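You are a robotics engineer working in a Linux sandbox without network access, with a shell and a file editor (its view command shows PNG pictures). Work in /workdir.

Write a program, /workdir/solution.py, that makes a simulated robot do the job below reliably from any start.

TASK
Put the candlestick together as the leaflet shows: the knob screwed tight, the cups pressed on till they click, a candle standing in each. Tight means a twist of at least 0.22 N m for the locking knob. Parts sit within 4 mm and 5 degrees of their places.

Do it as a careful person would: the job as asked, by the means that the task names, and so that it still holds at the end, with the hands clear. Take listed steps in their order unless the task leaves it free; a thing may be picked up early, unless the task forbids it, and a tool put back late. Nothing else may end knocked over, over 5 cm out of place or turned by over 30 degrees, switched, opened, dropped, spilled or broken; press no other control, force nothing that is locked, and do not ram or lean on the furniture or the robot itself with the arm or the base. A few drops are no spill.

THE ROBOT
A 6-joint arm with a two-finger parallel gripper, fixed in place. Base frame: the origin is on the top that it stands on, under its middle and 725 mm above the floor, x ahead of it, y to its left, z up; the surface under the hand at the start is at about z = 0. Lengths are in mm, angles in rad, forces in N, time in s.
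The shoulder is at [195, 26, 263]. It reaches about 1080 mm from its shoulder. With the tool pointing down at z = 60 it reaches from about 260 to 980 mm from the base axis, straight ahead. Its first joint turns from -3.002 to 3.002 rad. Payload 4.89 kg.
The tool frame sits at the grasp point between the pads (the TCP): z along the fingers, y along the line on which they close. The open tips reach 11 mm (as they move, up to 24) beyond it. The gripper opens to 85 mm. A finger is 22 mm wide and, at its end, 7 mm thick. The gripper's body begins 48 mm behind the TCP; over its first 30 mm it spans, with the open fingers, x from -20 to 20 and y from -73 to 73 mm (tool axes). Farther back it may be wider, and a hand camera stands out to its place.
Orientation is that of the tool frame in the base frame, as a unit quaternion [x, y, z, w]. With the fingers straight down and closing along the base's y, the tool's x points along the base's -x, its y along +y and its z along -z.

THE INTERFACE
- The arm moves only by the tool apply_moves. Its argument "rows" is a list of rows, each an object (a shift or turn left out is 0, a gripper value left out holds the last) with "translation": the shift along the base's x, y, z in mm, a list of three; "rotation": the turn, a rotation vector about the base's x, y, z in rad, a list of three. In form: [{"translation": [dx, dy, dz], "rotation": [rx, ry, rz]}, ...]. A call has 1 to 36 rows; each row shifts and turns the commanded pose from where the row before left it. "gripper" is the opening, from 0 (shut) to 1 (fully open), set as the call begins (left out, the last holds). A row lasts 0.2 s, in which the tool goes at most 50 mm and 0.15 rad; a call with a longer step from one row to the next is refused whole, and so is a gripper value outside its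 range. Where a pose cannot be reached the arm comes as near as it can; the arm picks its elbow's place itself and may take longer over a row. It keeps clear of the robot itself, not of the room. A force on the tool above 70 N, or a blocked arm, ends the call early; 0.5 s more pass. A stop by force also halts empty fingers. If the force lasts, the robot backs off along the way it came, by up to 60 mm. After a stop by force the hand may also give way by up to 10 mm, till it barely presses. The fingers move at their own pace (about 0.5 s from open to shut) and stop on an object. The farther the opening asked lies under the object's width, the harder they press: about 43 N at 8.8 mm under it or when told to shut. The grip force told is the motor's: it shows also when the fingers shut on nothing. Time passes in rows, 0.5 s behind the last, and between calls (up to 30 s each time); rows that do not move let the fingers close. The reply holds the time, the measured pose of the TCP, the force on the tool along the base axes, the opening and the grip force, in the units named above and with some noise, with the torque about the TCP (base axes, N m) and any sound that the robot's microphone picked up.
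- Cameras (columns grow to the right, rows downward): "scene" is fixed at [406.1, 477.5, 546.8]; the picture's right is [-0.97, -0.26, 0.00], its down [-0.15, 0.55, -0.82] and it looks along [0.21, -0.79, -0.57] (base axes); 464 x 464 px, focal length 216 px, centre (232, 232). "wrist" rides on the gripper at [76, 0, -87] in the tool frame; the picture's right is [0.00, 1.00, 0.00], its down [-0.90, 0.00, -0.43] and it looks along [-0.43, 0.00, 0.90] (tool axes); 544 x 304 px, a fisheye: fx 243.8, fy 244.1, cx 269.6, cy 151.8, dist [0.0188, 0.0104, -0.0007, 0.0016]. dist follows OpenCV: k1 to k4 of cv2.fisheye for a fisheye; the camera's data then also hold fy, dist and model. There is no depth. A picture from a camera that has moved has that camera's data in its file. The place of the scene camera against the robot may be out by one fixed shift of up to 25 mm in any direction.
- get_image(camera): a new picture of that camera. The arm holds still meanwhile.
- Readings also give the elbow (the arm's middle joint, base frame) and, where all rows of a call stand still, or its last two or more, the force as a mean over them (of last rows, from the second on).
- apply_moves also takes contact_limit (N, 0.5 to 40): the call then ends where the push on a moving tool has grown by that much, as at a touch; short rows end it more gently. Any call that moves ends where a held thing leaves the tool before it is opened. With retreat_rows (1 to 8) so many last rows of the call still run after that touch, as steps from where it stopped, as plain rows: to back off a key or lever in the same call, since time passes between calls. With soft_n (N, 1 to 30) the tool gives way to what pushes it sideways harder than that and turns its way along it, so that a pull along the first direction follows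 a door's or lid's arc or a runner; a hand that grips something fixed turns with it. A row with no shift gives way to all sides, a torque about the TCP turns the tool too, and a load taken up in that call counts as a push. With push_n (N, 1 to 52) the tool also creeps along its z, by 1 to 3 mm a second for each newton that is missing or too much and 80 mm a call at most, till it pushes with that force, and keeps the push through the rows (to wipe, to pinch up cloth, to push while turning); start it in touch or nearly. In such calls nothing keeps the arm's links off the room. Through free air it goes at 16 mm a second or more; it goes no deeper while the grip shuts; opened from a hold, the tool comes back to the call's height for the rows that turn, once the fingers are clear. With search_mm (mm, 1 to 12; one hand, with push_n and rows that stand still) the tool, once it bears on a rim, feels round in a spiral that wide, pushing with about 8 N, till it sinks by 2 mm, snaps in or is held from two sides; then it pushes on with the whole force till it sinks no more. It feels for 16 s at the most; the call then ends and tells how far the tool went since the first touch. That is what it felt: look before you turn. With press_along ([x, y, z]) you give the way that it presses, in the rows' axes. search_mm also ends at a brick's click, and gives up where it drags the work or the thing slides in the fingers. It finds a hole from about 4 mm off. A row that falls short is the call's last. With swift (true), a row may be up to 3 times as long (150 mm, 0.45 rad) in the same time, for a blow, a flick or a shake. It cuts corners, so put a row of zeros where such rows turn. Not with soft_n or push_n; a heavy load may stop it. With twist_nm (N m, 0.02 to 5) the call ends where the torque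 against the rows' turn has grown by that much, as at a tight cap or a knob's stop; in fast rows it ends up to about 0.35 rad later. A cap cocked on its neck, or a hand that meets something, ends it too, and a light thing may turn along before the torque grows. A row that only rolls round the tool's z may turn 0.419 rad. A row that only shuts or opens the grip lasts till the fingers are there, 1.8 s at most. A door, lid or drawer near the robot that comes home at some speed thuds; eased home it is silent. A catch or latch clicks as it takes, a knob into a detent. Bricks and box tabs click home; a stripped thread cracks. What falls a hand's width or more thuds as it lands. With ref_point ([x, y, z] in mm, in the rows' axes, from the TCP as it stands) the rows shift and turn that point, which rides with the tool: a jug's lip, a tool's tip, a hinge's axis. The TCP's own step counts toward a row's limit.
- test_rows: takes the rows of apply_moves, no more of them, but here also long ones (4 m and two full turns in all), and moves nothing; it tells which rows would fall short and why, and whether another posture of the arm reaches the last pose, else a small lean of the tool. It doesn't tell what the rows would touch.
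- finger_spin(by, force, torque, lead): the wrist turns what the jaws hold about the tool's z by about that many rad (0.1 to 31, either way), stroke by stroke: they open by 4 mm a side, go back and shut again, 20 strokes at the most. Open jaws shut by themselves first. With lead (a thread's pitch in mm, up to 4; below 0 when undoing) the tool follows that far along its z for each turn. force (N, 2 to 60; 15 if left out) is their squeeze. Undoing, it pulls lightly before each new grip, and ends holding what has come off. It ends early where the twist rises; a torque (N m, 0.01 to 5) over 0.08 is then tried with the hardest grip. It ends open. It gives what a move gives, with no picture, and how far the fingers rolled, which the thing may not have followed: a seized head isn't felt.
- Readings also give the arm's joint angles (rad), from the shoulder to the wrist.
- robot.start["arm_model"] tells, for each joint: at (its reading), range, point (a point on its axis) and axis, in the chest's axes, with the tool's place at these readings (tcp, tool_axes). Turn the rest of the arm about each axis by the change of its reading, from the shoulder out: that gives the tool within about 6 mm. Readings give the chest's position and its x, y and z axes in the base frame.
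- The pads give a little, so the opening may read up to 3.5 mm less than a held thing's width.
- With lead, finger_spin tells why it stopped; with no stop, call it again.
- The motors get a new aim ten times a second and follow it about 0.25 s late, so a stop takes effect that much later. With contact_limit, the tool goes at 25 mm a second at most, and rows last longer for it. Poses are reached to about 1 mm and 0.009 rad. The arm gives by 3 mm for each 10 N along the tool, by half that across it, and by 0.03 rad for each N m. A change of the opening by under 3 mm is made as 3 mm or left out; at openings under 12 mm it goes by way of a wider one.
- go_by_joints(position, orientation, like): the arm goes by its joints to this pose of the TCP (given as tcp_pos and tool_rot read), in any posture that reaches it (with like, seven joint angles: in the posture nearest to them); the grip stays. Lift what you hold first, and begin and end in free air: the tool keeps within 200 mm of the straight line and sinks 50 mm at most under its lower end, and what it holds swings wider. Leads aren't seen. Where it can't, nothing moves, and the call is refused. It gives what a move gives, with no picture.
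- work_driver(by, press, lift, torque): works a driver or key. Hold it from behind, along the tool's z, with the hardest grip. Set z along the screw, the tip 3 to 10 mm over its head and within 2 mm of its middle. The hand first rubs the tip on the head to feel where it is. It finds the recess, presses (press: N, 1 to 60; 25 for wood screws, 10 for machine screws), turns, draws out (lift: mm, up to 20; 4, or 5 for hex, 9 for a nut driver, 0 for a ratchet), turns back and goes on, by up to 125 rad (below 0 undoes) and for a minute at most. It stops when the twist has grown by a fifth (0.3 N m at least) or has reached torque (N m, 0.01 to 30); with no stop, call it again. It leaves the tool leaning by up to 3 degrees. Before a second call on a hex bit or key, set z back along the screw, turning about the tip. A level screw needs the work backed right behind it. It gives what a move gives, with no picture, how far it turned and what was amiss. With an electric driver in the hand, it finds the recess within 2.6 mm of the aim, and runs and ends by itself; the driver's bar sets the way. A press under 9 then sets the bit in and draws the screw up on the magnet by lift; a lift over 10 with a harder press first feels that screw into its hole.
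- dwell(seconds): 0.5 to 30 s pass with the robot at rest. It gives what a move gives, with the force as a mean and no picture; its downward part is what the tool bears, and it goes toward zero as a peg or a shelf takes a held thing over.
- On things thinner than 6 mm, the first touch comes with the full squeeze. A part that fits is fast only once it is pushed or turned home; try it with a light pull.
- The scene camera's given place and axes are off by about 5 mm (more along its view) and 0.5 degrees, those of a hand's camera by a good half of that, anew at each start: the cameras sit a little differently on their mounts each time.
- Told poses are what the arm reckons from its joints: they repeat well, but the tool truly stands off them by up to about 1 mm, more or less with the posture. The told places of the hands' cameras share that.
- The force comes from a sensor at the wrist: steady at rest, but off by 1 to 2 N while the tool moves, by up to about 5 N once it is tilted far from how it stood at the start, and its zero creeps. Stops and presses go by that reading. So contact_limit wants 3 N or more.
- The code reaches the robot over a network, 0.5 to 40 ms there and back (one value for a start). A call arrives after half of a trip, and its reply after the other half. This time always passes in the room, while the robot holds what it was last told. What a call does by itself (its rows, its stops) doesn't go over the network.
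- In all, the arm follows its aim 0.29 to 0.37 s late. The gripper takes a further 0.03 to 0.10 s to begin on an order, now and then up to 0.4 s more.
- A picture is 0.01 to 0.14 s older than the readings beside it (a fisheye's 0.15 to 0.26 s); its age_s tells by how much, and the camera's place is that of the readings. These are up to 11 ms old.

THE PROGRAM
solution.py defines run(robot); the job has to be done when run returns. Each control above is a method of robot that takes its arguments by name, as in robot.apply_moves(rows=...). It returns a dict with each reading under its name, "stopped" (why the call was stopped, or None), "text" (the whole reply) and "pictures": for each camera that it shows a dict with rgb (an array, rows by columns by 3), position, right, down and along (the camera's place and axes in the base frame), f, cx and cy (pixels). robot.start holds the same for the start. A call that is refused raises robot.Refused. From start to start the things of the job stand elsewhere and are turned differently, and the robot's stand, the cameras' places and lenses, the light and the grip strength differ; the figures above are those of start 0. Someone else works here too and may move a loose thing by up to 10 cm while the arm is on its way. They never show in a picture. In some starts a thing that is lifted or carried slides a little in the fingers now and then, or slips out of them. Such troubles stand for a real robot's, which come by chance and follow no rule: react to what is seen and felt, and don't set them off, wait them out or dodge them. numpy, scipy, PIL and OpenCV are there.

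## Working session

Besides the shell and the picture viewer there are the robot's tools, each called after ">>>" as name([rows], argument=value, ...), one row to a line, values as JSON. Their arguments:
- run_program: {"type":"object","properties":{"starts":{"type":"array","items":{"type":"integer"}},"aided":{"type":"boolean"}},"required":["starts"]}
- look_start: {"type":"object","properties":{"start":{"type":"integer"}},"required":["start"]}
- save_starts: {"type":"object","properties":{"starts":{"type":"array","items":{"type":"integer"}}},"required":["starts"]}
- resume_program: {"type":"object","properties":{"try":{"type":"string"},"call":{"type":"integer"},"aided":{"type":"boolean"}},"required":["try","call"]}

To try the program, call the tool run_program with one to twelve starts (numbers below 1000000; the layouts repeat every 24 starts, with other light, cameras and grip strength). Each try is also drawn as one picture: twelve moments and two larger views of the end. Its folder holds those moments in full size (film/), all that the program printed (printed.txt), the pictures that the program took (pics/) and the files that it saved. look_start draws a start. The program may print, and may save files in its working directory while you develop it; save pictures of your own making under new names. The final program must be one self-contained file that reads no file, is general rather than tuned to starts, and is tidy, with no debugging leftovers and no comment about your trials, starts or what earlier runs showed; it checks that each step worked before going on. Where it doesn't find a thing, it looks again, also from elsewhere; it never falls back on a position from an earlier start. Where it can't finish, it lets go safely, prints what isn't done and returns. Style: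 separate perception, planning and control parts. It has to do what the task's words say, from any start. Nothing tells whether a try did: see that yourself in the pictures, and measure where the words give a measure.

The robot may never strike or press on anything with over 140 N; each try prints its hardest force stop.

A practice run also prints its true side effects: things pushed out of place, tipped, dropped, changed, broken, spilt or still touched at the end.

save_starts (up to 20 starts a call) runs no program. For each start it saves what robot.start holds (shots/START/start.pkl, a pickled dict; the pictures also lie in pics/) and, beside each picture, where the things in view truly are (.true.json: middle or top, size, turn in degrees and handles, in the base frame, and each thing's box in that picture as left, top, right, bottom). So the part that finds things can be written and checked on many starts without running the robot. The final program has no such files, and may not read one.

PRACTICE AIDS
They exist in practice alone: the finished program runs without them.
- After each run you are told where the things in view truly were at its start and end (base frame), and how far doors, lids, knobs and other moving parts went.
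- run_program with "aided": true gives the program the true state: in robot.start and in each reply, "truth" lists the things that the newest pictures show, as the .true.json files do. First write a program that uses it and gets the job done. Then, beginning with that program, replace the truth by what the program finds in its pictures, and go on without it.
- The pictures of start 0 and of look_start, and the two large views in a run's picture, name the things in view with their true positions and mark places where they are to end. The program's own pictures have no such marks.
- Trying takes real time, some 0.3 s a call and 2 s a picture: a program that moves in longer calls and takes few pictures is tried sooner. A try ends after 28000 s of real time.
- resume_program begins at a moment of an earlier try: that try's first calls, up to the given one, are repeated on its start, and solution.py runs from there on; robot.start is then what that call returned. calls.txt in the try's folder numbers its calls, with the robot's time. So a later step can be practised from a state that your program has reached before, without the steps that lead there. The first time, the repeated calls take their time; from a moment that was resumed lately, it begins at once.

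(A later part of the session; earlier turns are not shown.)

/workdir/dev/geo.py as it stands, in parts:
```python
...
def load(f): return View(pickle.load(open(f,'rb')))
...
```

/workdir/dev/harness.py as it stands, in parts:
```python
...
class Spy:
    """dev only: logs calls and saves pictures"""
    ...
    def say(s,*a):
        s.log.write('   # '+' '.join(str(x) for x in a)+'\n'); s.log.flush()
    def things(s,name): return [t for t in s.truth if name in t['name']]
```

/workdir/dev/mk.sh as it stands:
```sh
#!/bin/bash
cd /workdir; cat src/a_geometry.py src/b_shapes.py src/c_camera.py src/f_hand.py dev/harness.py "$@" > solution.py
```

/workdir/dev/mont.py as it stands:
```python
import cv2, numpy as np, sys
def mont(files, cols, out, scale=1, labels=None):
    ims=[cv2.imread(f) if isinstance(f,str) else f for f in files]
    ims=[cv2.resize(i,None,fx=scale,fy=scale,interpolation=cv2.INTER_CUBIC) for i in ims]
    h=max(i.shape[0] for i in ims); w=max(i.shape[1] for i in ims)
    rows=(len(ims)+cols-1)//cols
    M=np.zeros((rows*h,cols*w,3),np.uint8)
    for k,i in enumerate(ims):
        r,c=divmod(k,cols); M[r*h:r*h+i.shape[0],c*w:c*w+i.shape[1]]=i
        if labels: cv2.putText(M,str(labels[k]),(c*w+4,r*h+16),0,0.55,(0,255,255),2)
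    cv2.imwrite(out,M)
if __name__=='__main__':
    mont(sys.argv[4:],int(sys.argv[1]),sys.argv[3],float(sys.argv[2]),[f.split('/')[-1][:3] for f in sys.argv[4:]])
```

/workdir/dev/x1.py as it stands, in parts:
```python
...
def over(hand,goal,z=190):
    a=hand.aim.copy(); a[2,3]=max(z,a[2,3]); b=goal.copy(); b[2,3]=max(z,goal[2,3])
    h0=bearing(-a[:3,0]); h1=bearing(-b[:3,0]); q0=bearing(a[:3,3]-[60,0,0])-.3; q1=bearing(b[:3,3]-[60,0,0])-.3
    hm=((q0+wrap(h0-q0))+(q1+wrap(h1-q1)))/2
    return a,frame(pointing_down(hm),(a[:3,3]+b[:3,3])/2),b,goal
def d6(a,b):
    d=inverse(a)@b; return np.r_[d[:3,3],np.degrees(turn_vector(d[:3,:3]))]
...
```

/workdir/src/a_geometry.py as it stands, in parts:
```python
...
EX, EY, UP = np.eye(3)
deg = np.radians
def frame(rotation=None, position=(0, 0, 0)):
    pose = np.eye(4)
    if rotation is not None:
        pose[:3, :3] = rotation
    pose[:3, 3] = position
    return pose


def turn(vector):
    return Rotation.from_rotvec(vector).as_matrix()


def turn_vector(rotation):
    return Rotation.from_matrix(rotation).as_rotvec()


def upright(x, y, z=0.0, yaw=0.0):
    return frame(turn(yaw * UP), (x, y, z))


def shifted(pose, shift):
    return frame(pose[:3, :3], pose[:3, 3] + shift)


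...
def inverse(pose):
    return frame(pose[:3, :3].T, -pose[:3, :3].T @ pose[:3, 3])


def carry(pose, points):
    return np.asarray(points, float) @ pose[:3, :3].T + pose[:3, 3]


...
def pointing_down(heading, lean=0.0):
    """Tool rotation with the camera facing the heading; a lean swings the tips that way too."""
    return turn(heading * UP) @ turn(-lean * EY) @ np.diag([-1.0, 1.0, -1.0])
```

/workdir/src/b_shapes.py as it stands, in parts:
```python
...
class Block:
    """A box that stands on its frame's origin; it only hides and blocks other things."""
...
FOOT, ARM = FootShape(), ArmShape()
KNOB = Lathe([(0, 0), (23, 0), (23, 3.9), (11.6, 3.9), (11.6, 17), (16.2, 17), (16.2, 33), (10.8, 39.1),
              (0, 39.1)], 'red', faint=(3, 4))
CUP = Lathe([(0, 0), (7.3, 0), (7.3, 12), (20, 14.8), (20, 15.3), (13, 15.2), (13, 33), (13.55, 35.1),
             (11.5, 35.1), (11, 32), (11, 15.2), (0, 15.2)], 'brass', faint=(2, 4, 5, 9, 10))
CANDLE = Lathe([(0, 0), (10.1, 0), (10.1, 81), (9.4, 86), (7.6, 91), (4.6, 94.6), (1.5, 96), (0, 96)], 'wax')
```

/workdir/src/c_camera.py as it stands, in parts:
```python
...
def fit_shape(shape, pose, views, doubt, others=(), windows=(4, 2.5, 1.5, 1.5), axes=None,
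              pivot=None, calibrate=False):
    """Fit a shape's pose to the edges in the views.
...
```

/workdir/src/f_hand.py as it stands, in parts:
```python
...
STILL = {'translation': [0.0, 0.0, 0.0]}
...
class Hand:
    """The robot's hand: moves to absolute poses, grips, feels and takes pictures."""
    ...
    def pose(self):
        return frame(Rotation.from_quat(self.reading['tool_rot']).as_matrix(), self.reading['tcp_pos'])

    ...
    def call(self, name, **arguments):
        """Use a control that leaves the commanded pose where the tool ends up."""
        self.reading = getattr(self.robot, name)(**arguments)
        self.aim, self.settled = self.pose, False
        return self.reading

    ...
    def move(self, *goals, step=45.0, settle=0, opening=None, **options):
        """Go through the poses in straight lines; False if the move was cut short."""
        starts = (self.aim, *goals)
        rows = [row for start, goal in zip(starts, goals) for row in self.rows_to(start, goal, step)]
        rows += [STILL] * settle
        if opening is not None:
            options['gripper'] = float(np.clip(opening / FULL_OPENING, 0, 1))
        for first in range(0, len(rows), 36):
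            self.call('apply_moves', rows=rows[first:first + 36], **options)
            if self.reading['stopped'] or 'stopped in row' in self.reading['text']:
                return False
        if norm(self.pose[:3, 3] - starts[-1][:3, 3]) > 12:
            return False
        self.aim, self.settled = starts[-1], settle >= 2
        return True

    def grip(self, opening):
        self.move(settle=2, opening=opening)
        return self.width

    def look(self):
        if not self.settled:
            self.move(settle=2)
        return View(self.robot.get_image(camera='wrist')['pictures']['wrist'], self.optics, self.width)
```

```bash
cd /workdir; cat $(ls -d runs/* | tail -1)/log.txt | sed 's/apply_moves/mv/; s/stopped=None//' | grep -v 'picture wrist' | grep -v -E 'mv [0-9]+ \{\} p' | cut -c1-420
```

```text
   # foot 0.9445178335535006 [524.18 -44.93  -0.18] [ 0.58 -0.08 -3.64] [-0. -0. -0.]
[11] t=25.7 mv 23 {'gripper': 0.32941176470588235} p=[894.3, -311.8, 107.9] F=[0.4, 0.7, 0.8] M=[-0.09, 0.04, 0.01] w=28.5 g=0.0  mean force: [0.71, 0.31, 0.41]
   # arm 0.8691588785046729 [-0.07 -0.25 -0.02 -0.08  0.   -0.07]
[14] t=28.4 mv 2 {'gripper': 0.0} p=[894.0, -311.9, 48.0] F=[0.1, -0.7, 0.7] M=[0.11, 0.05, 0.0] w=9.9 g=29.4  mean force: [0.05, -0.6, 0.5]
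   # gripped 0.8947368421052632 [ 0.53 -0.29  0.   -0.19 -0.   -0.04]
   # H [ 1.42 -0.33  0.17 -0.19 -0.15  0.04]
   # foot 0.9715909090909091 [-0.09 -0.08  0.02  0.    0.   -0.13]
   # held 0.98 50 [ 0.22 -0.09 -0.16 -0.07 -0.09 -0.06]
   # err [-0.35 -0.34 -0.62 -0.02 -0.14  0.11]
   # foot 0.9548022598870056 [0.17 0.05 0.   0.   0.   0.05]
   # held 1.0 50 [ 0.19 -0.02 -0.1  -0.03 -0.07 -0.07]
   # err [-0.23 -0.31  0.22  0.01 -0.13  0.04]
   # foot 0.9388888888888889 [-0.26  0.11  0.    0.    0.   -0.03]
   # held 0.96 50 [-0.16 -0.09  0.16 -0.03  0.19  0.05]
   # err [-0.11  0.72  0.39  0.14  0.63  0.21]
[22] t=38.8 mv 11 {'contact_limit': 6} p=[480.7, -46.9, 93.7] F=[-0.1, 0.1, 1.4] M=[-0.01, 0.02, 0.0] w=9.9 g=29.9 stopped=stopped in row 11: the force on the tool changed by as much as was asked; the commanded pose now lies on the row's line, as far along as the tool got stopped in row 11: the force on the tool changed by as much as was asked; the commanded pose now lies on the row's line, as far along as the tool g
   # end [-0.76  0.22  0.05  0.12  0.65  0.21]
[25] t=41.1 mv 2 {'gripper': 0.32941176470588235} p=[480.7, -46.9, 93.7] F=[0.3, 0.1, 0.7] M=[0.0, 0.05, 0.02] w=28.2 g=0.2  mean force: [0.17, 0.04, 0.67]
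   # placed 0.8571428571428571 [ 0.83  0.31 -1.32 -0.05  0.33  0.01] [{'name': 'candlestick arm', 'centre': [460.0, -48.0, 85.0], 'size': [109.0, 10.0, 56.0], 'yaw': -178.0, 'tilt': 2, 'foot_top_z': [55.0, 114.0]}]
[28] t=46.2 mv 15 {'gripper': 0.32941176470588235} p=[859.7, -289.8, 108.8] F=[0.4, 0.5, 0.6] M=[-0.08, 0.06, 0.01] w=28.2 g=0.0  mean force: [0.7, 0.09, 0.0]
   # arm 0.8990825688073395 [-0.07 -0.33  0.03 -0.1   0.   -0.32]
[31] t=49.1 mv 2 {'gripper': 0.0} p=[859.5, -288.6, 48.7] F=[0.2, -0.1, 0.8] M=[0.01, 0.02, 0.04] w=9.9 g=29.6  mean force: [0.28, -0.06, 0.59]
   # gripped 0.8918918918918919 [ 0.35  0.1  -0.   -0.23  0.   -0.19]
   # H [ 0.29 -0.49 -0.21 -0.14  0.06  0.23]
   # foot 0.864406779661017 [ 0.3  -0.15 -0.01  0.    0.    0.01]
   # held 0.76 50 [-1.88  0.21 -0.03  0.03  0.27 -0.1 ]
   # err [-1.08 -0.16 -0.03 -0.31  0.25 -0.3 ]
   # foot 0.888268156424581 [-0.08 -0.09  0.01  0.    0.    0.16]
   # held 0.68 50 [-1.87  0.09 -0.02 -0.03  0.26 -0.03]
   # err [ 0.24  0.66 -0.2   0.11  0.12 -0.39]
   # foot 0.8587570621468926 [ 0.22  0.26  0.02 -0.    0.   -0.03]
   # held 0.74 50 [-1.95  0.04  0.05 -0.1   0.28 -0.05]
   # err [-0.14 -0.54  0.58 -0.11 -0.33  0.13]
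[39] t=58.6 mv 11 {'contact_limit': 6} p=[526.7, -90.5, 105.9] F=[1.9, 0.5, -4.2] M=[-0.24, -0.06, -0.03] w=9.9 g=29.3 stopped=stopped in row 10: the force on the tool changed by as much as was asked; the commanded pose now lies on the row's line, as far along as the tool got stopped in row 10: the force on the tool changed by as much as was asked; the commanded pose now lies on the row's line, as far along as the to
   # end [ 0.68  0.09 11.21 -0.08 -0.61  0.12]
[42] t=61.4 mv 2 {'gripper': 0.32941176470588235} p=[526.6, -90.6, 106.6] F=[-0.1, 0.4, 1.1] M=[-0.04, -0.02, 0.01] w=28.2 g=0.0  mean force: [0.01, 0.52, 1.11]
   # placed 0.7906976744186046 [-4.47  0.25  2.46 -0.22  2.58 -0.11] [{'name': 'candlestick arm', 'centre': [460.0, -48.0, 85.0], 'size': [109.0, 10.0, 56.0], 'yaw': -178.0, 'tilt': 2, 'foot_top_z': [55.0, 114.0]}, {'name': 'candlestick arm', 'centre': [528.0, -110.0, 85.0], 'size': [109.0, 10.0, 56.0], 'yaw': -88.0, 'tilt': 2, 'foot_top_z': [55.0, 114.0]}]
[45] t=66.1 mv 13 {'gripper': 0.32941176470588235} p=[824.3, -263.3, 110.8] F=[0.7, -0.5, -0.2] M=[0.07, 0.09, 0.02] w=28.2 g=0.0  mean force: [1.03, -0.37, -0.37]
   # arm 0.9142857142857143 [ 0.78 -0.86  0.06 -0.29  0.   -0.05]
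[48] t=68.8 mv 2 {'gripper': 0.0} p=[823.7, -263.3, 50.7] F=[1.3, -0.5, 0.7] M=[0.02, 0.1, -0.01] w=9.9 g=29.5  mean force: [0.95, -0.41, 0.59]
   # gripped 0.9743589743589743 [ 0.37 -1.08  0.    0.18 -0.    0.2 ]
   # H [ 1.16 -0.02 -2.34 -0.04 -0.52 -0.08]
   # foot 0.8695652173913043 [-0.37  0.08  0.   -0.   -0.   -0.15]
   # held 1.0 50 [-0.18  0.58  0.04  0.35  0.1  -0.06]
   # err [-1.79  0.37  2.58  0.33  0.66  0.31]
   # foot 0.8444444444444444 [ 0.02  0.17 -0.    0.   -0.    0.1 ]
   # held 0.98 50 [-0.49  0.53  0.31  0.32  0.36 -0.06]
   # err [ 0.49 -0.24  0.4   0.16  0.44  0.23]
   # foot 0.8531073446327684 [ 0.21 -0.42  0.01  0.   -0.   -0.05]
   # held 0.9 50 [-0.09  0.22 -0.04  0.12  0.04 -0.09]
   # err [-0.54  0.18 -0.49 -0.15 -0.33 -0.25]
[56] t=80.0 mv 11 {'contact_limit': 6} p=[568.7, -43.0, 96.3] F=[0.1, 0.6, 1.2] M=[-0.09, -0.03, 0.01] w=9.9 g=29.6 stopped=stopped in row 11: the force on the tool changed by as much as was asked; the commanded pose now lies on the row's line, as far along as the tool got stopped in row 11: the force on the tool changed by as much as was asked; the commanded pose now lies on the row's line, as far along as the tool 
   # end [ 0.28 -0.32 -0.42 -0.15 -0.34 -0.24]
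[59] t=82.3 mv 2 {'gripper': 0.32941176470588235} p=[568.7, -43.0, 96.2] F=[-0.3, 0.4, 0.4] M=[-0.06, -0.05, 0.02] w=28.2 g=0.1  mean force: [-0.19, 0.42, 0.45]
   # placed 0.8677685950413223 [-3.98 -0.45  2.26 -0.02  2.46  0.13] [{'name': 'candlestick arm', 'centre': [460.0, -48.0, 85.0], 'size': [109.0, 10.0, 56.0], 'yaw': -178.0, 'tilt': 2, 'foot_top_z': [55.0, 114.0]}, {'name': 'candlestick arm', 'centre': [528.0, -110.0, 85.0], 'size': [109.0, 10.0, 56.0], 'yaw': -88.0, 'tilt': 2, 'foot_top_z': [55.0, 114.0]}, {'name': 'candlestick arm', 'centre': [590.0, -42.0, 85.0], 
[62] t=88.6 mv 21 {'gripper': 0.32941176470588235} p=[791.3, -239.7, 108.7] F=[0.4, -0.1, -0.2] M=[0.02, 0.04, 0.01] w=28.2 g=0.1  mean force: [0.91, -0.36, -0.56]
   # arm 0.9026548672566371 [ 0.46 -0.71  0.    0.24 -0.    0.03]
[65] t=91.3 mv 2 {'gripper': 0.0} p=[789.6, -239.4, 48.1] F=[0.7, -0.4, 0.8] M=[0.06, 0.06, 0.01] w=9.9 g=29.6  mean force: [0.68, -0.51, 0.82]
   # gripped 0.9459459459459459 [ 0.01  0.62  0.01  0.18  0.   -0.15]
   # H [ 0.07  0.48  0.21  0.22  0.01 -0.23]
   # foot 0.8764044943820225 [-0.08  0.25  0.    0.    0.    0.01]
   # held 0.8333333333333334 48 [ 0.64 -0.4   0.67 -0.19  0.48  0.14]
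   # err [ 0.08 -1.1   0.69 -0.31  0.31  0.36]
   # foot 0.8914285714285715 [-0.09 -0.   -0.    0.    0.    0.09]
   # held 0.8958333333333334 48 [ 0.08 -0.39  0.92 -0.18  0.73  0.15]
   # err [-0.17 -0.8  -0.36  0.2   0.44 -0.22]
   # foot 0.88 [-0.01 -0.09  0.01  0.    0.   -0.07]
   # held 0.8333333333333334 48 [0.3  0.   0.85 0.05 0.61 0.09]
   # err [-0.3   1.21  0.18  0.28 -0.14 -0.19]
[73] t=104.0 mv 11 {'contact_limit': 6} p=[522.4, -1.7, 116.8] F=[0.8, 0.0, 1.2] M=[0.05, 0.06, 0.01] w=9.9 g=29.5 stopped=stopped in row 8: the force on the tool changed by as much as was asked; the commanded pose now lies on the row's line, as far along as the tool got stopped in row 8: the force on the tool changed by as much as was asked; the commanded pose now lies on the row's line, as far along as the tool got
   # end [-0.13  0.62 22.73  0.28 -0.15 -0.19]
[76] t=106.3 mv 2 {'gripper': 0.32941176470588235} p=[522.4, -1.7, 116.8] F=[0.3, -0.6, 0.1] M=[0.08, 0.04, 0.01] w=28.2 g=0.0  mean force: [0.4, -0.33, 0.34]
   # placed 0.2857142857142857 [-4.04  6.89  4.29  3.88  3.46 -0.06] [{'name': 'candlestick arm', 'centre': [460.0, -48.0, 85.0], 'size': [109.0, 10.0, 56.0], 'yaw': -178.0, 'tilt': 2, 'foot_top_z': [55.0, 114.0]}, {'name': 'candlestick arm', 'centre': [528.0, -110.0, 85.0], 'size': [109.0, 10.0, 56.0], 'yaw': -88.0, 'tilt': 2, 'foot_top_z': [55.0, 114.0]}, {'name': 'candlestick arm', 'centre': [590.0, -42.0, 85.0], 
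[79] t=112.1 mv 18 {'gripper': 0.6470588235294118} p=[568.6, -294.2, 79.8] F=[0.3, 0.3, 1.1] M=[-0.04, 0.03, 0.02] w=55.0 g=0.0  mean force: [0.55, 0.17, 0.14]
   # knob 0.7368421052631579 [ 568.3  -295.15   -0.  ]
[82] t=114.4 mv 2 {'gripper': 0.23529411764705882} p=[567.9, -294.3, 35.7] F=[0.1, 0.1, 1.8] M=[-0.04, 0.01, 0.02] w=32.3 g=30.1  mean force: [0.12, 0.1, 1.8]
   # knob 0.8571428571428571 [ 0.05  0.69  0.03 -0.    0.    0.  ] [-0.82  0.02 35.61]
   # knob 0.8214285714285714 [-0.24 -0.05  0.07 -0.17  0.47 -0.  ] [  0.66   0.66 125.3 ]
[86] t=119.8 mv 9 {'contact_limit': 6} p=[524.0, -44.6, 145.6] F=[0.3, -0.1, 0.3] M=[0.02, 0.05, 0.02] w=32.3 g=29.7 stopped=stopped in row 8: the force on the tool changed by as much as was asked; the commanded pose now lies on the row's line, as far along as the tool got stopped in row 8: the force on the tool changed by as much as was asked; the commanded pose now lies on the row's line, as far along as the tool g
[89] t=163.7 finger_spin 0 {'by': 12, 'force': 20, 'torque': 0.3, 'lead': 1.25} p=[524.8, -45.0, 142.6] F=[0.3, 0.2, 0.8] M=[-0.02, 0.03, 0.01] w=48.0 g=0.1  mean force: [0.14, 0.15, 0.8] | fingers rolled: 12.008 | strokes: 5
   # [{'name': 'locking knob', 'centre': [525.0, -45.0, 127.0], 'size': [46.0, 46.0, 39.0], 'yaw': -125.0, 'tilt': 0, 'foot_top_z': [108.0, 147.0]}]
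[92] t=215.3 finger_spin 0 {'by': 12, 'force': 20, 'torque': 0.3, 'lead': 1.25} p=[524.3, -46.0, 140.0] F=[0.4, -0.2, 0.2] M=[0.02, 0.07, 0.01] w=47.7 g=0.1  mean force: [0.42, 0.04, 0.3] | fingers rolled: 12.008 | strokes: 5
   # [{'name': 'locking knob', 'centre': [525.0, -45.0, 125.0], 'size': [46.0, 46.0, 39.0], 'yaw': -97.0, 'tilt': 0, 'foot_top_z': [105.0, 144.0]}]
[95] t=267.5 finger_spin 0 {'by': 12, 'force': 20, 'torque': 0.3, 'lead': 1.25} p=[524.2, -44.4, 137.9] F=[0.6, 0.4, -0.3] M=[-0.06, 0.07, -0.01] w=47.7 g=0.0  mean force: [0.72, 0.41, -0.09] | fingers rolled: 12.008 | strokes: 5
   # [{'name': 'locking knob', 'centre': [524.0, -45.0, 122.0], 'size': [46.0, 46.0, 39.0], 'yaw': -67.0, 'tilt': 0, 'foot_top_z': [103.0, 142.0]}]
```

```bash
cd /workdir; cat > dev/vw.py <<'E'
import sys,pickle,glob,cv2,numpy as np
sys.path.insert(0,'/workdir/dev')
from mont import mont
# usage: vw.py run cols scale x0 y0 x1 y1 n...
run=glob.glob(f'/workdir/runs/{sys.argv[1]}*')[0]; cols,sc=int(sys.argv[2]),float(sys.argv[3]); x0,y0,x1,y1=map(int,sys.argv[4:8])
mont([np.ascontiguousarray(pickle.load(open(f'{run}/v{int(n):03d}.pkl','rb'))['rgb'][y0:y1,x0:x1,::-1][::-1,::-1]) for n in sys.argv[8:]],cols,'/workdir/view/a.png',sc,sys.argv[8:])
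E
ls runs/008*/ | grep ^v | tr '\n' ' '; python3 dev/vw.py 008 5 2.4 200 60 340 290 15 21 32 34 38 40 43 72 74 87
```

```text
v002.pkl v004.pkl v006.pkl v008.pkl v010.pkl v012.pkl v015.pkl v017.pkl v019.pkl v021.pkl v024.pkl v027.pkl v029.pkl v032.pkl v034.pkl v036.pkl v038.pkl v041.pkl v044.pkl v046.pkl v049.pkl v051.pkl v053.pkl v055.pkl v058.pkl v061.pkl v063.pkl v066.pkl v068.pkl v070.pkl v072.pkl v075.pkl v078.pkl v080.pkl v083.pkl v085.pkl v088.pkl v091.pkl v094.pkl v097.pkl Traceback (most recent call last):
  File "/workdir/dev/vw.py", line 6, in <module>
    mont([np.ascontiguousarray(pickle.load(open(f'{run}/v{int(n):03d}.pkl','rb'))['rgb'][y0:y1,x0:x1,::-1][::-1,::-1]) for n in sys.argv[8:]],cols,'/workdir/view/a.png',sc,sys.argv[8:])
                                           ~~~~^^^^^^^^^^^^^^^^^^^^^^^^^^^^^^^^^
FileNotFoundError: [Errno 2] No such file or directory: '/workdir/runs/008_start9/v040.pkl'
```

View /workdir/view/a.png

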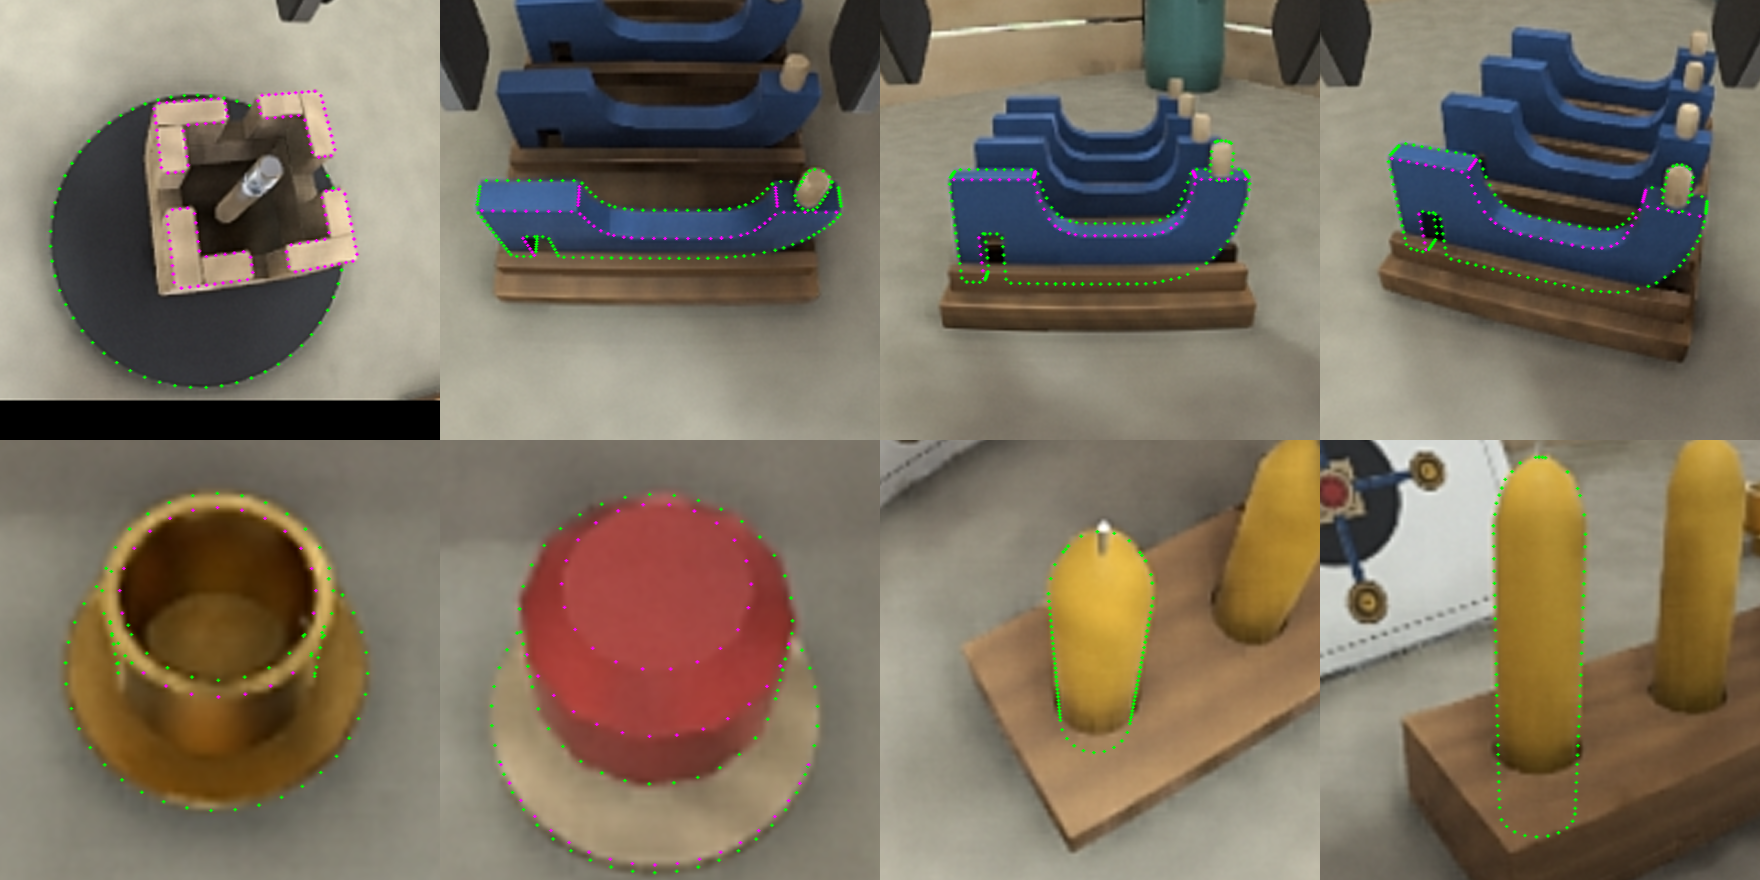

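```bash
cd /workdir; python3 dev/vw.py 008 5 2.4 200 60 340 290 15 21 32 34 38 41 44 72 75 88
```

```text
(no output)
```

View /workdir/view/a.png

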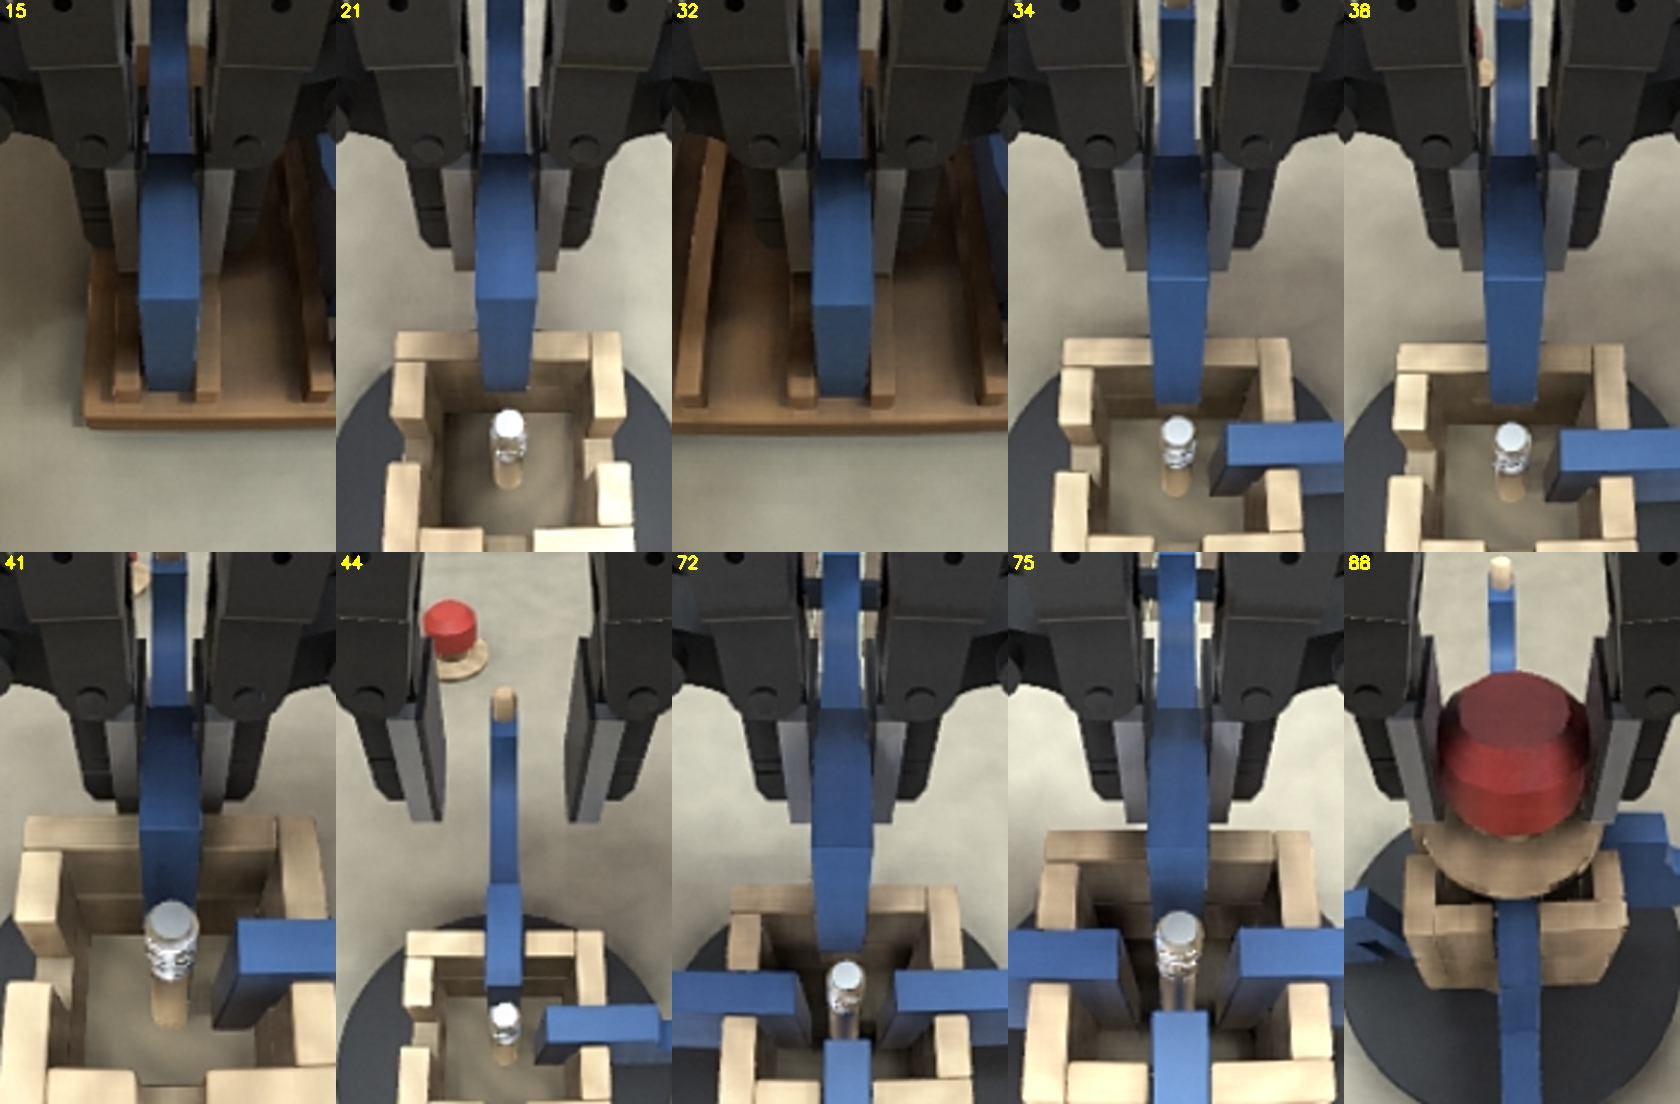

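```bash
cd /workdir; sed -n 70,76p runs/008_start9/calls.txt; cat > dev/x2.py <<'E'
def run(robot):
    r=Spy(robot); hand=Hand(r); say=r.say
    p0=hand.pose
    hand.call('apply_moves',rows=[STILL]*2,push_n=12,search_mm=2)
    hand.look()
    hand.move(shifted(p0,60*UP),settle=2); base=hand.aim.copy()
    rng=np.random.default_rng(0)
    def e(): return np.r_[hand.pose[:3,3]-hand.aim[:3,3],1000*turn_vector(hand.pose[:3,:3]@hand.aim[:3,:3].T)]
    say('first',e())
    for k in range(4):
        hand.move(shifted(base,[20,20,20]),base,settle=2); say('from+',e())
    for k in range(3):
        hand.move(shifted(base,[0,0,20]),base,settle=2); say('fromz',e())
    for k in range(3):
        hand.move(shifted(base,[0,3,3]),base,settle=2); say('from3',e())
    for k in range(3):
        hand.move(shifted(base,[0,-3,3]),base,step=1,settle=2); say('from-3slow',e())
    for k in list(range(1,9))+list(range(7,-6,-1)):
        hand.move(shifted(base,[0,0.3*k,0]),settle=1); say('ramp',round(0.3*k,1),hand.pose[:3,3]-base[:3,3],hand.reading['joint angles'])
    hand.move(shifted(base,[0,0,0]),settle=2); say('back',e())
    hand.move(settle=15); say('wait',e())
E
dev/mk.sh dev/x2.py
```

```text
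70 100.5 s get_image
71 101.9 s apply_moves
72 101.9 s get_image
73 104.0 s apply_moves
74 105.0 s apply_moves
75 105.1 s get_image
76 106.3 s apply_moves
```

>>> resume_program(try="008_start9", call=73, aided=true)

```text
start 9: the program ran to its end; ended at 161 s after 40 calls; force stops 0; side effects: cs arm3 is still touched; picture: runs/009_start9/film.png
truly, at the start (base frame, mm): candlestick foot middle [525.0, -45.0, 57.0], turned -178.0 degrees; candlestick arm middle [882.0, -329.0, 40.0], turned -125.0 degrees; taper candle middle [417.0, -347.0, 54.0], turned 174.0 degrees; candlestick arm middle [848.0, -305.0, 40.0], turned -125.0 degrees; taper candle middle [367.0, -342.0, 54.0], turned 174.0 degrees; candlestick arm middle [814.0, -280.0, 40.0], turned -125.0 degrees; taper candle middle [317.0, -337.0, 54.0], turned 174.0 degrees; candlestick arm middle [779.0, -256.0, 40.0], turned -125.0 degrees; taper candle middle [267.0, -332.0, 54.0], turned 174.0 degrees; candle cup middle [650.0, -321.0, 18.0], turned -100.0 degrees; candle cup middle [219.0, -139.0, 18.0], turned 68.0 degrees; candle cup middle [119.0, -298.0, 18.0], turned -77.0 degrees; candle cup middle [196.0, -440.0, 18.0], turned -111.0 degrees; locking knob middle [569.0, -295.0, 20.0], turned -156.0 degrees
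truly, at the end (base frame, mm): candlestick foot middle [525.0, -45.0, 57.0], turned -178.0 degrees; candlestick arm middle [460.0, -48.0, 85.0], turned -178.0 degrees; taper candle middle [417.0, -347.0, 54.0], turned 174.0 degrees; candlestick arm middle [528.0, -110.0, 85.0], turned -88.0 degrees; taper candle middle [367.0, -342.0, 54.0], turned 174.0 degrees; candlestick arm middle [590.0, -42.0, 85.0], turned 2.0 degrees; taper candle middle [317.0, -337.0, 54.0], turned 174.0 degrees; candlestick arm middle [522.0, 18.0, 166.0], turned 92.0 degrees; taper candle middle [267.0, -332.0, 54.0], turned 174.0 degrees; candle cup middle [650.0, -321.0, 18.0], turned -100.0 degrees; candle cup middle [219.0, -139.0, 18.0], turned 68.0 degrees; candle cup middle [119.0, -298.0, 18.0], turned -77.0 degrees; candle cup middle [196.0, -440.0, 18.0], turned -111.0 degrees; locking knob middle [569.0, -295.0, 20.0], turned -156.0 degrees; cup holder middle [290.0, -215.0, 12.0], turned 180.0 degrees; candle holder middle [342.0, -340.0, 14.0], turned 174.0 degrees
```

```bash
cd /workdir; cat > dev/lg.sh <<'E'
#!/bin/bash
D=$(ls -d /workdir/runs/${1}* | tail -1)
cat $D/log.txt | sed "s/apply_moves/mv/; s/stopped=None//; s/the force on the tool changed by as much as was asked; the commanded pose now lies on the row's line, as far along as the tool got/touch/g; s/mean force: /mf/" | grep -v 'picture wrist' | grep -v -E "mv [0-9]+ \{\} p.*(g=[-0-9.]+ *(mf\[[^]]*\])?)$" | cut -c1-${2:-330}
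E
chmod +x dev/lg.sh; dev/lg.sh 009
```

```text
[1] t=108.4 mv 2 {'push_n': 12, 'search_mm': 2} p=[522.7, 0.1, 94.5] F=[0.0, 0.0, 2.1] M=[0.04, 0.03, 0.02] w=9.9 g=29.9 stopped=stopped in row 2: it sank and bears again, or is held from two sides; the commanded pose is now the measured one mf[-0.41, 0.57, 6.04] | the tool went since the first touch: [0.3, 1.8, -22.3] | stopped
   # first [-0.2   0.   -1.1  -4.2  -1.51  1.44]
   # from+ [ 0.2   0.3  -0.9  -4.2  -1.51  1.44]
   # from+ [ 0.    0.3  -0.9  -4.2  -1.51  1.44]
   # from+ [ 0.3   0.5  -0.3  -4.2  -1.51  1.44]
   # from+ [ 0.1   0.6  -0.2  -4.2  -1.51  1.44]
   # fromz [ 0.2   0.5  -0.2  -4.2  -1.51  1.44]
   # fromz [-0.3   0.5  -0.5  -4.2  -1.51  1.44]
   # fromz [-0.3   0.4  -0.4  -4.2  -1.51  1.44]
   # from3 [-0.4   0.1  -0.6  -4.2  -1.51  1.44]
   # from3 [-0.2  -0.3  -0.4  -4.2  -1.51  1.44]
   # from3 [-0.2  -0.4  -0.7  -4.2  -1.51  1.44]
   # from-3slow [ 0.6  -0.3   0.1  -4.2  -1.51  1.44]
   # from-3slow [ 0.5  -0.1  -0.6  -4.2  -1.51  1.44]
   # from-3slow [ 0.6   0.1  -0.3  -4.2  -1.51  1.44]
   # ramp 0.3 [ 0.6  0.1 -0.3] [-0.304, 0.131, 0.0, 2.185, 2.311, 1.56, -1.918]
   # ramp 0.6 [-0.1  1.  -0.6] [-0.302, 0.129, 0.0, 2.187, 2.313, 1.56, -1.916]
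   # ramp 0.9 [-0.1  0.9 -0.7] [-0.302, 0.129, 0.0, 2.187, 2.313, 1.56, -1.916]
   # ramp 1.2 [-0.1  0.9 -0.7] [-0.302, 0.129, 0.0, 2.187, 2.313, 1.56, -1.916]
   # ramp 1.5 [ 0.   1.8 -0.8] [-0.3, 0.129, 0.0, 2.187, 2.313, 1.56, -1.913]
   # ramp 1.8 [-0.1  1.8 -0.8] [-0.3, 0.129, 0.0, 2.187, 2.313, 1.56, -1.913]
   # ramp 2.1 [-0.1  1.8 -0.8] [-0.3, 0.129, 0.0, 2.187, 2.313, 1.56, -1.913]
   # ramp 2.4 [-0.1  1.8 -0.8] [-0.3, 0.129, 0.0, 2.187, 2.313, 1.56, -1.913]
   # ramp 2.1 [-0.1  1.8 -0.8] [-0.3, 0.129, 0.0, 2.187, 2.313, 1.56, -1.913]
   # ramp 1.8 [-0.1  1.8 -0.8] [-0.3, 0.129, 0.0, 2.187, 2.313, 1.56, -1.913]
   # ramp 1.5 [-0.1  1.8 -0.8] [-0.3, 0.129, 0.0, 2.187, 2.313, 1.56, -1.913]
   # ramp 1.2 [-0.2  0.8 -0.9] [-0.302, 0.129, 0.0, 2.187, 2.313, 1.56, -1.916]
   # ramp 0.9 [-0.2  0.8 -0.9] [-0.302, 0.129, 0.0, 2.187, 2.313, 1.56, -1.916]
   # ramp 0.6 [-0.2  0.8 -0.9] [-0.302, 0.129, 0.0, 2.187, 2.313, 1.56, -1.916]
   # ramp 0.3 [-0.2  0.8 -0.9] [-0.302, 0.129, 0.0, 2.187, 2.313, 1.56, -1.916]
   # ramp 0.0 [-0.2 -0.2 -1.1] [-0.304, 0.129, 0.0, 2.189, 2.313, 1.56, -1.918]
   # ramp -0.3 [-0.2 -0.1 -1.1] [-0.304, 0.129, 0.0, 2.189, 2.313, 1.56, -1.918]
   # ramp -0.6 [-0.2 -0.1 -1.1] [-0.304, 0.129, 0.0, 2.189, 2.313, 1.56, -1.918]
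   # ramp -0.9 [ 0.5 -0.9 -0.3] [-0.305, 0.129, 0.0, 2.185, 2.311, 1.56, -1.92]
   # ramp -1.2 [ 0.5 -0.8 -0.4] [-0.305, 0.129, 0.0, 2.185, 2.311, 1.56, -1.92]
   # ramp -1.5 [ 0.5 -0.8 -0.4] [-0.305, 0.129, 0.0, 2.185, 2.311, 1.56, -1.92]
   # back [ 0.5   0.1  -0.5  -4.2  -1.51  1.44]
   # wait [ 0.5   0.1  -0.5  -4.2  -1.51  1.44]
```

```bash
cd /workdir; python3 - <<'E'
s=open('dev/x1.py').read(); open('dev/xh.py','w').write(s[:s.index('def run')])
E
cat > dev/x3.py <<'E'
def run(robot):
    r=Spy(robot); hand=Hand(r); say=r.say
    hand.optics.error=frame(turn([-0.0008,-0.0034,0.0017]),[0.65,-0.08,-3.6])
    hand.call('apply_moves',rows=[STILL]*2,push_n=12,search_mm=2)
    hand.grip(28); hand.move(shifted(hand.aim,60*UP),settle=2); v=hand.look()
    foot=fit_shape(FOOT,upright(524.3,-44.9,0,deg(2)),[v],[2,2,.1,0,0,.03]).pose
    P=upright(568.3,-295.15)
    hand.move(*over(hand,frame(pointing_down(0),P[:3,3]+[0,0,36])),settle=1,opening=55); hand.grip(20); v=hand.look()
    f=fit_shape(KNOB,P,[v],[2,2,.2,0,0,0]); H=inverse(v.tool)@f.pose; say('knob',f.share,d6(P,f.pose),H[:3,3])
    hand.move(*over(hand,frame(pointing_down(2.2),foot[:3,3]+[0,0,36+120])),settle=0)
    hand.move(shifted(hand.aim,-15*UP),step=5,contact_limit=6)
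    for k in range(9):
        rows=[dict(translation=[0,0,-1.25*0.41/6.283],rotation=[0,0,-0.41])]*12
        hand.call('apply_moves',rows=rows,twist_nm=0.08)
        say(hand.reading['joint angles'],hand.reading['force'],hand.reading['torque'],hand.reading['tcp_pos'])
        stop=hand.reading['stopped']
        hand.grip(44)
        if stop: break
        hand.call('apply_moves',rows=[dict(rotation=[0,0,0.41])]*12)
        if k%3==0: hand.look(); say(r.things('knob'),r.things('foot'))
        hand.grip(20)
    hand.look(); say(r.things('knob'),r.things('foot'))
    hand.call('finger_spin',by=6,force=20,torque=0.3,lead=1.25); hand.look(); say(r.things('knob'),r.things('foot'))
    hand.move(shifted(hand.aim,60*UP),settle=2,opening=60); v=hand.look()
    foot=fit_shape(FOOT,foot,[v],[2,2,.1,0,0,.03],[(KNOB,shifted(foot,102*UP))]).pose
    cups=[(650,-321),(196,-440),(219,-139)]
    for k,c in enumerate(cups[:2]):
        P=upright(*c); h=0 if k==0 else -1.2
        hand.move(*over(hand,frame(pointing_down(h),P[:3,3]+[0,0,80])),settle=2,opening=45); v=hand.look()
        f=fit_shape(CUP,P,[v],[3,3,0,0,0,0]); P=f.pose; say('cup',f.share,P[:3,3])
        hand.move(frame(pointing_down(h),P[:3,3]+[0,0,40.5]),settle=1); hand.grip(14); v=hand.look()
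        f=fit_shape(CUP,P,[v],[2,2,.2,0,0,0]); H=inverse(v.tool)@f.pose; say('cup',f.share,d6(P,f.pose),H[:3,3])
        slot=foot@upright(0,0,0,k*np.pi/2); peg=carry(slot,[110,0,114])
        hand.move(*over(hand,frame(pointing_down(0.7),peg+[0,0,40+32]),210),settle=2); v=hand.look()
        f=fit_shape(CUP,v.tool@H,[v],[1,1,1,0.02,0.02,0]); say('cup',f.share,d6(v.tool@H,f.pose)); cup=f.pose
        f=fit_shape(ARM,slot,[v],[1,1,.5,.02,.02,.03],[(CUP,cup),(FOOT,foot),(KNOB,shifted(foot,102*UP))],axes=slot[:3,:3],pivot=(24,0,80)); peg=carry(f.pose,[110,0,114]); say('arm',f.share,d6(slot,f.pose),peg)
        hand.move(shifted(hand.aim,peg+4*UP-cup[:3,3]))
        hand.move(shifted(hand.aim,-18*UP),step=3,contact_limit=4)
        if k==0:
            for n in (6,10,14,18,24):
                hand.call('apply_moves',rows=[STILL]*5,push_n=n); v=hand.look(); say(r.things('foot'),[t for t in r.things('cup') if t['centre'][2]>60])
                if 'click' in hand.reading['text']: break
        else:
            hand.call('apply_moves',rows=[STILL]*2,push_n=22,search_mm=2)
        v=hand.look(); say('end',(v.tool@H)[:3,3]-peg)
        hand.grip(45); hand.move(shifted(hand.aim,50*UP),settle=2); v=hand.look()
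        f=fit_shape(CUP,frame(None,peg-12*UP),[v],[2,2,2,0.02,0.02,0]); say('cup on',f.share,f.pose[:3,3]-peg,[t for t in r.things('cup') if t['centre'][2]>60]); cup=f.pose
    P=upright(417,-347,6); h=deg(-6); rack=(Block(200,60,28),upright(342,-340,0,h))
    hand.move(*over(hand,frame(pointing_down(h+np.pi-0.7),P[:3,3]+[0,0,135]),210),settle=2,opening=45); v=hand.look()
    f=fit_shape(CANDLE,P,[v],[3,3,0,0.02,0.02,0],[rack]); P=f.pose; say('candle',f.share,P[:3,3])
    hand.move(frame(hand.aim[:3,:3],P[:3,3]+[0,0,66]),settle=1); hand.grip(8); v=hand.look()
    f=fit_shape(CANDLE,P,[v],[2,2,.2,0.02,0.02,0],[rack]); H=inverse(v.tool)@f.pose; say('candle',f.share,d6(P,f.pose),H[:3,3])
    hand.move(*over(hand,frame(pointing_down(0.7),cup[:3,3]+[0,0,35+66+35]),260),settle=2); v=hand.look()
    f=fit_shape(CANDLE,v.tool@H,[v],[1,1,1,0.03,0.03,0]); say('candle',f.share,d6(v.tool@H,f.pose)); c=f.pose
    f=fit_shape(CUP,cup,[v],[2,2,.3,0.01,0.01,0],[(CANDLE,c)]); say('cup',f.share,d6(cup,f.pose)); cup=f.pose
    hand.move(shifted(hand.aim,cup[:3,3]+39*UP-c[:3,3]))
    hand.move(shifted(hand.aim,-30*UP),step=5,contact_limit=4); v=hand.look(); say('end',(v.tool@inverse(v.tool)@v.tool@H)[:3,3]-cup[:3,3])
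    hand.call('apply_moves',rows=[STILL]*2,push_n=10,search_mm=2); v=hand.look(); say('end',(v.tool@H)[:3,3]-cup[:3,3])
    hand.grip(45); hand.move(shifted(hand.aim,70*UP),settle=2); v=hand.look(); say([t for t in r.things('candle') if t['centre'][2]>100])
E
dev/mk.sh dev/xh.py dev/x3.py
```

```text
(no output)
```

>>> resume_program(try="008_start9", call=73, aided=true)

```text
start 9: the program ran to its end; ended at 322 s after 117 calls; force stops 0; side effects: none; picture: runs/010_start9/film.png
truly, at the start (base frame, mm): candlestick foot middle [525.0, -45.0, 57.0], turned -178.0 degrees; candlestick arm middle [882.0, -329.0, 40.0], turned -125.0 degrees; taper candle middle [417.0, -347.0, 54.0], turned 174.0 degrees; candlestick arm middle [848.0, -305.0, 40.0], turned -125.0 degrees; taper candle middle [367.0, -342.0, 54.0], turned 174.0 degrees; candlestick arm middle [814.0, -280.0, 40.0], turned -125.0 degrees; taper candle middle [317.0, -337.0, 54.0], turned 174.0 degrees; candlestick arm middle [779.0, -256.0, 40.0], turned -125.0 degrees; taper candle middle [267.0, -332.0, 54.0], turned 174.0 degrees; candle cup middle [650.0, -321.0, 18.0], turned -100.0 degrees; candle cup middle [219.0, -139.0, 18.0], turned 68.0 degrees; candle cup middle [119.0, -298.0, 18.0], turned -77.0 degrees; candle cup middle [196.0, -440.0, 18.0], turned -111.0 degrees; locking knob middle [569.0, -295.0, 20.0], turned -156.0 degrees
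truly, at the end (base frame, mm): candlestick foot middle [525.0, -45.0, 57.0], turned -178.0 degrees; candlestick arm middle [460.0, -48.0, 86.0], turned -178.0 degrees; taper candle middle [522.0, 64.0, 166.0], turned 81.0 degrees; candlestick arm middle [527.0, -110.0, 86.0], turned -88.0 degrees; taper candle middle [367.0, -342.0, 54.0], turned 174.0 degrees; candlestick arm middle [589.0, -43.0, 86.0], turned 2.0 degrees; taper candle middle [317.0, -337.0, 54.0], turned 174.0 degrees; candlestick arm middle [523.0, 20.0, 85.0], turned 91.0 degrees; taper candle middle [267.0, -332.0, 54.0], turned 174.0 degrees; candle cup middle [634.0, -41.0, 120.0], turned -61.0 degrees; candle cup middle [219.0, -139.0, 18.0], turned 68.0 degrees; candle cup middle [119.0, -298.0, 18.0], turned -77.0 degrees; candle cup middle [522.0, 65.0, 121.0], turned -5.0 degrees; locking knob middle [525.0, -45.0, 122.0], turned 12.0 degrees; cup holder middle [290.0, -215.0, 12.0], turned 180.0 degrees
```

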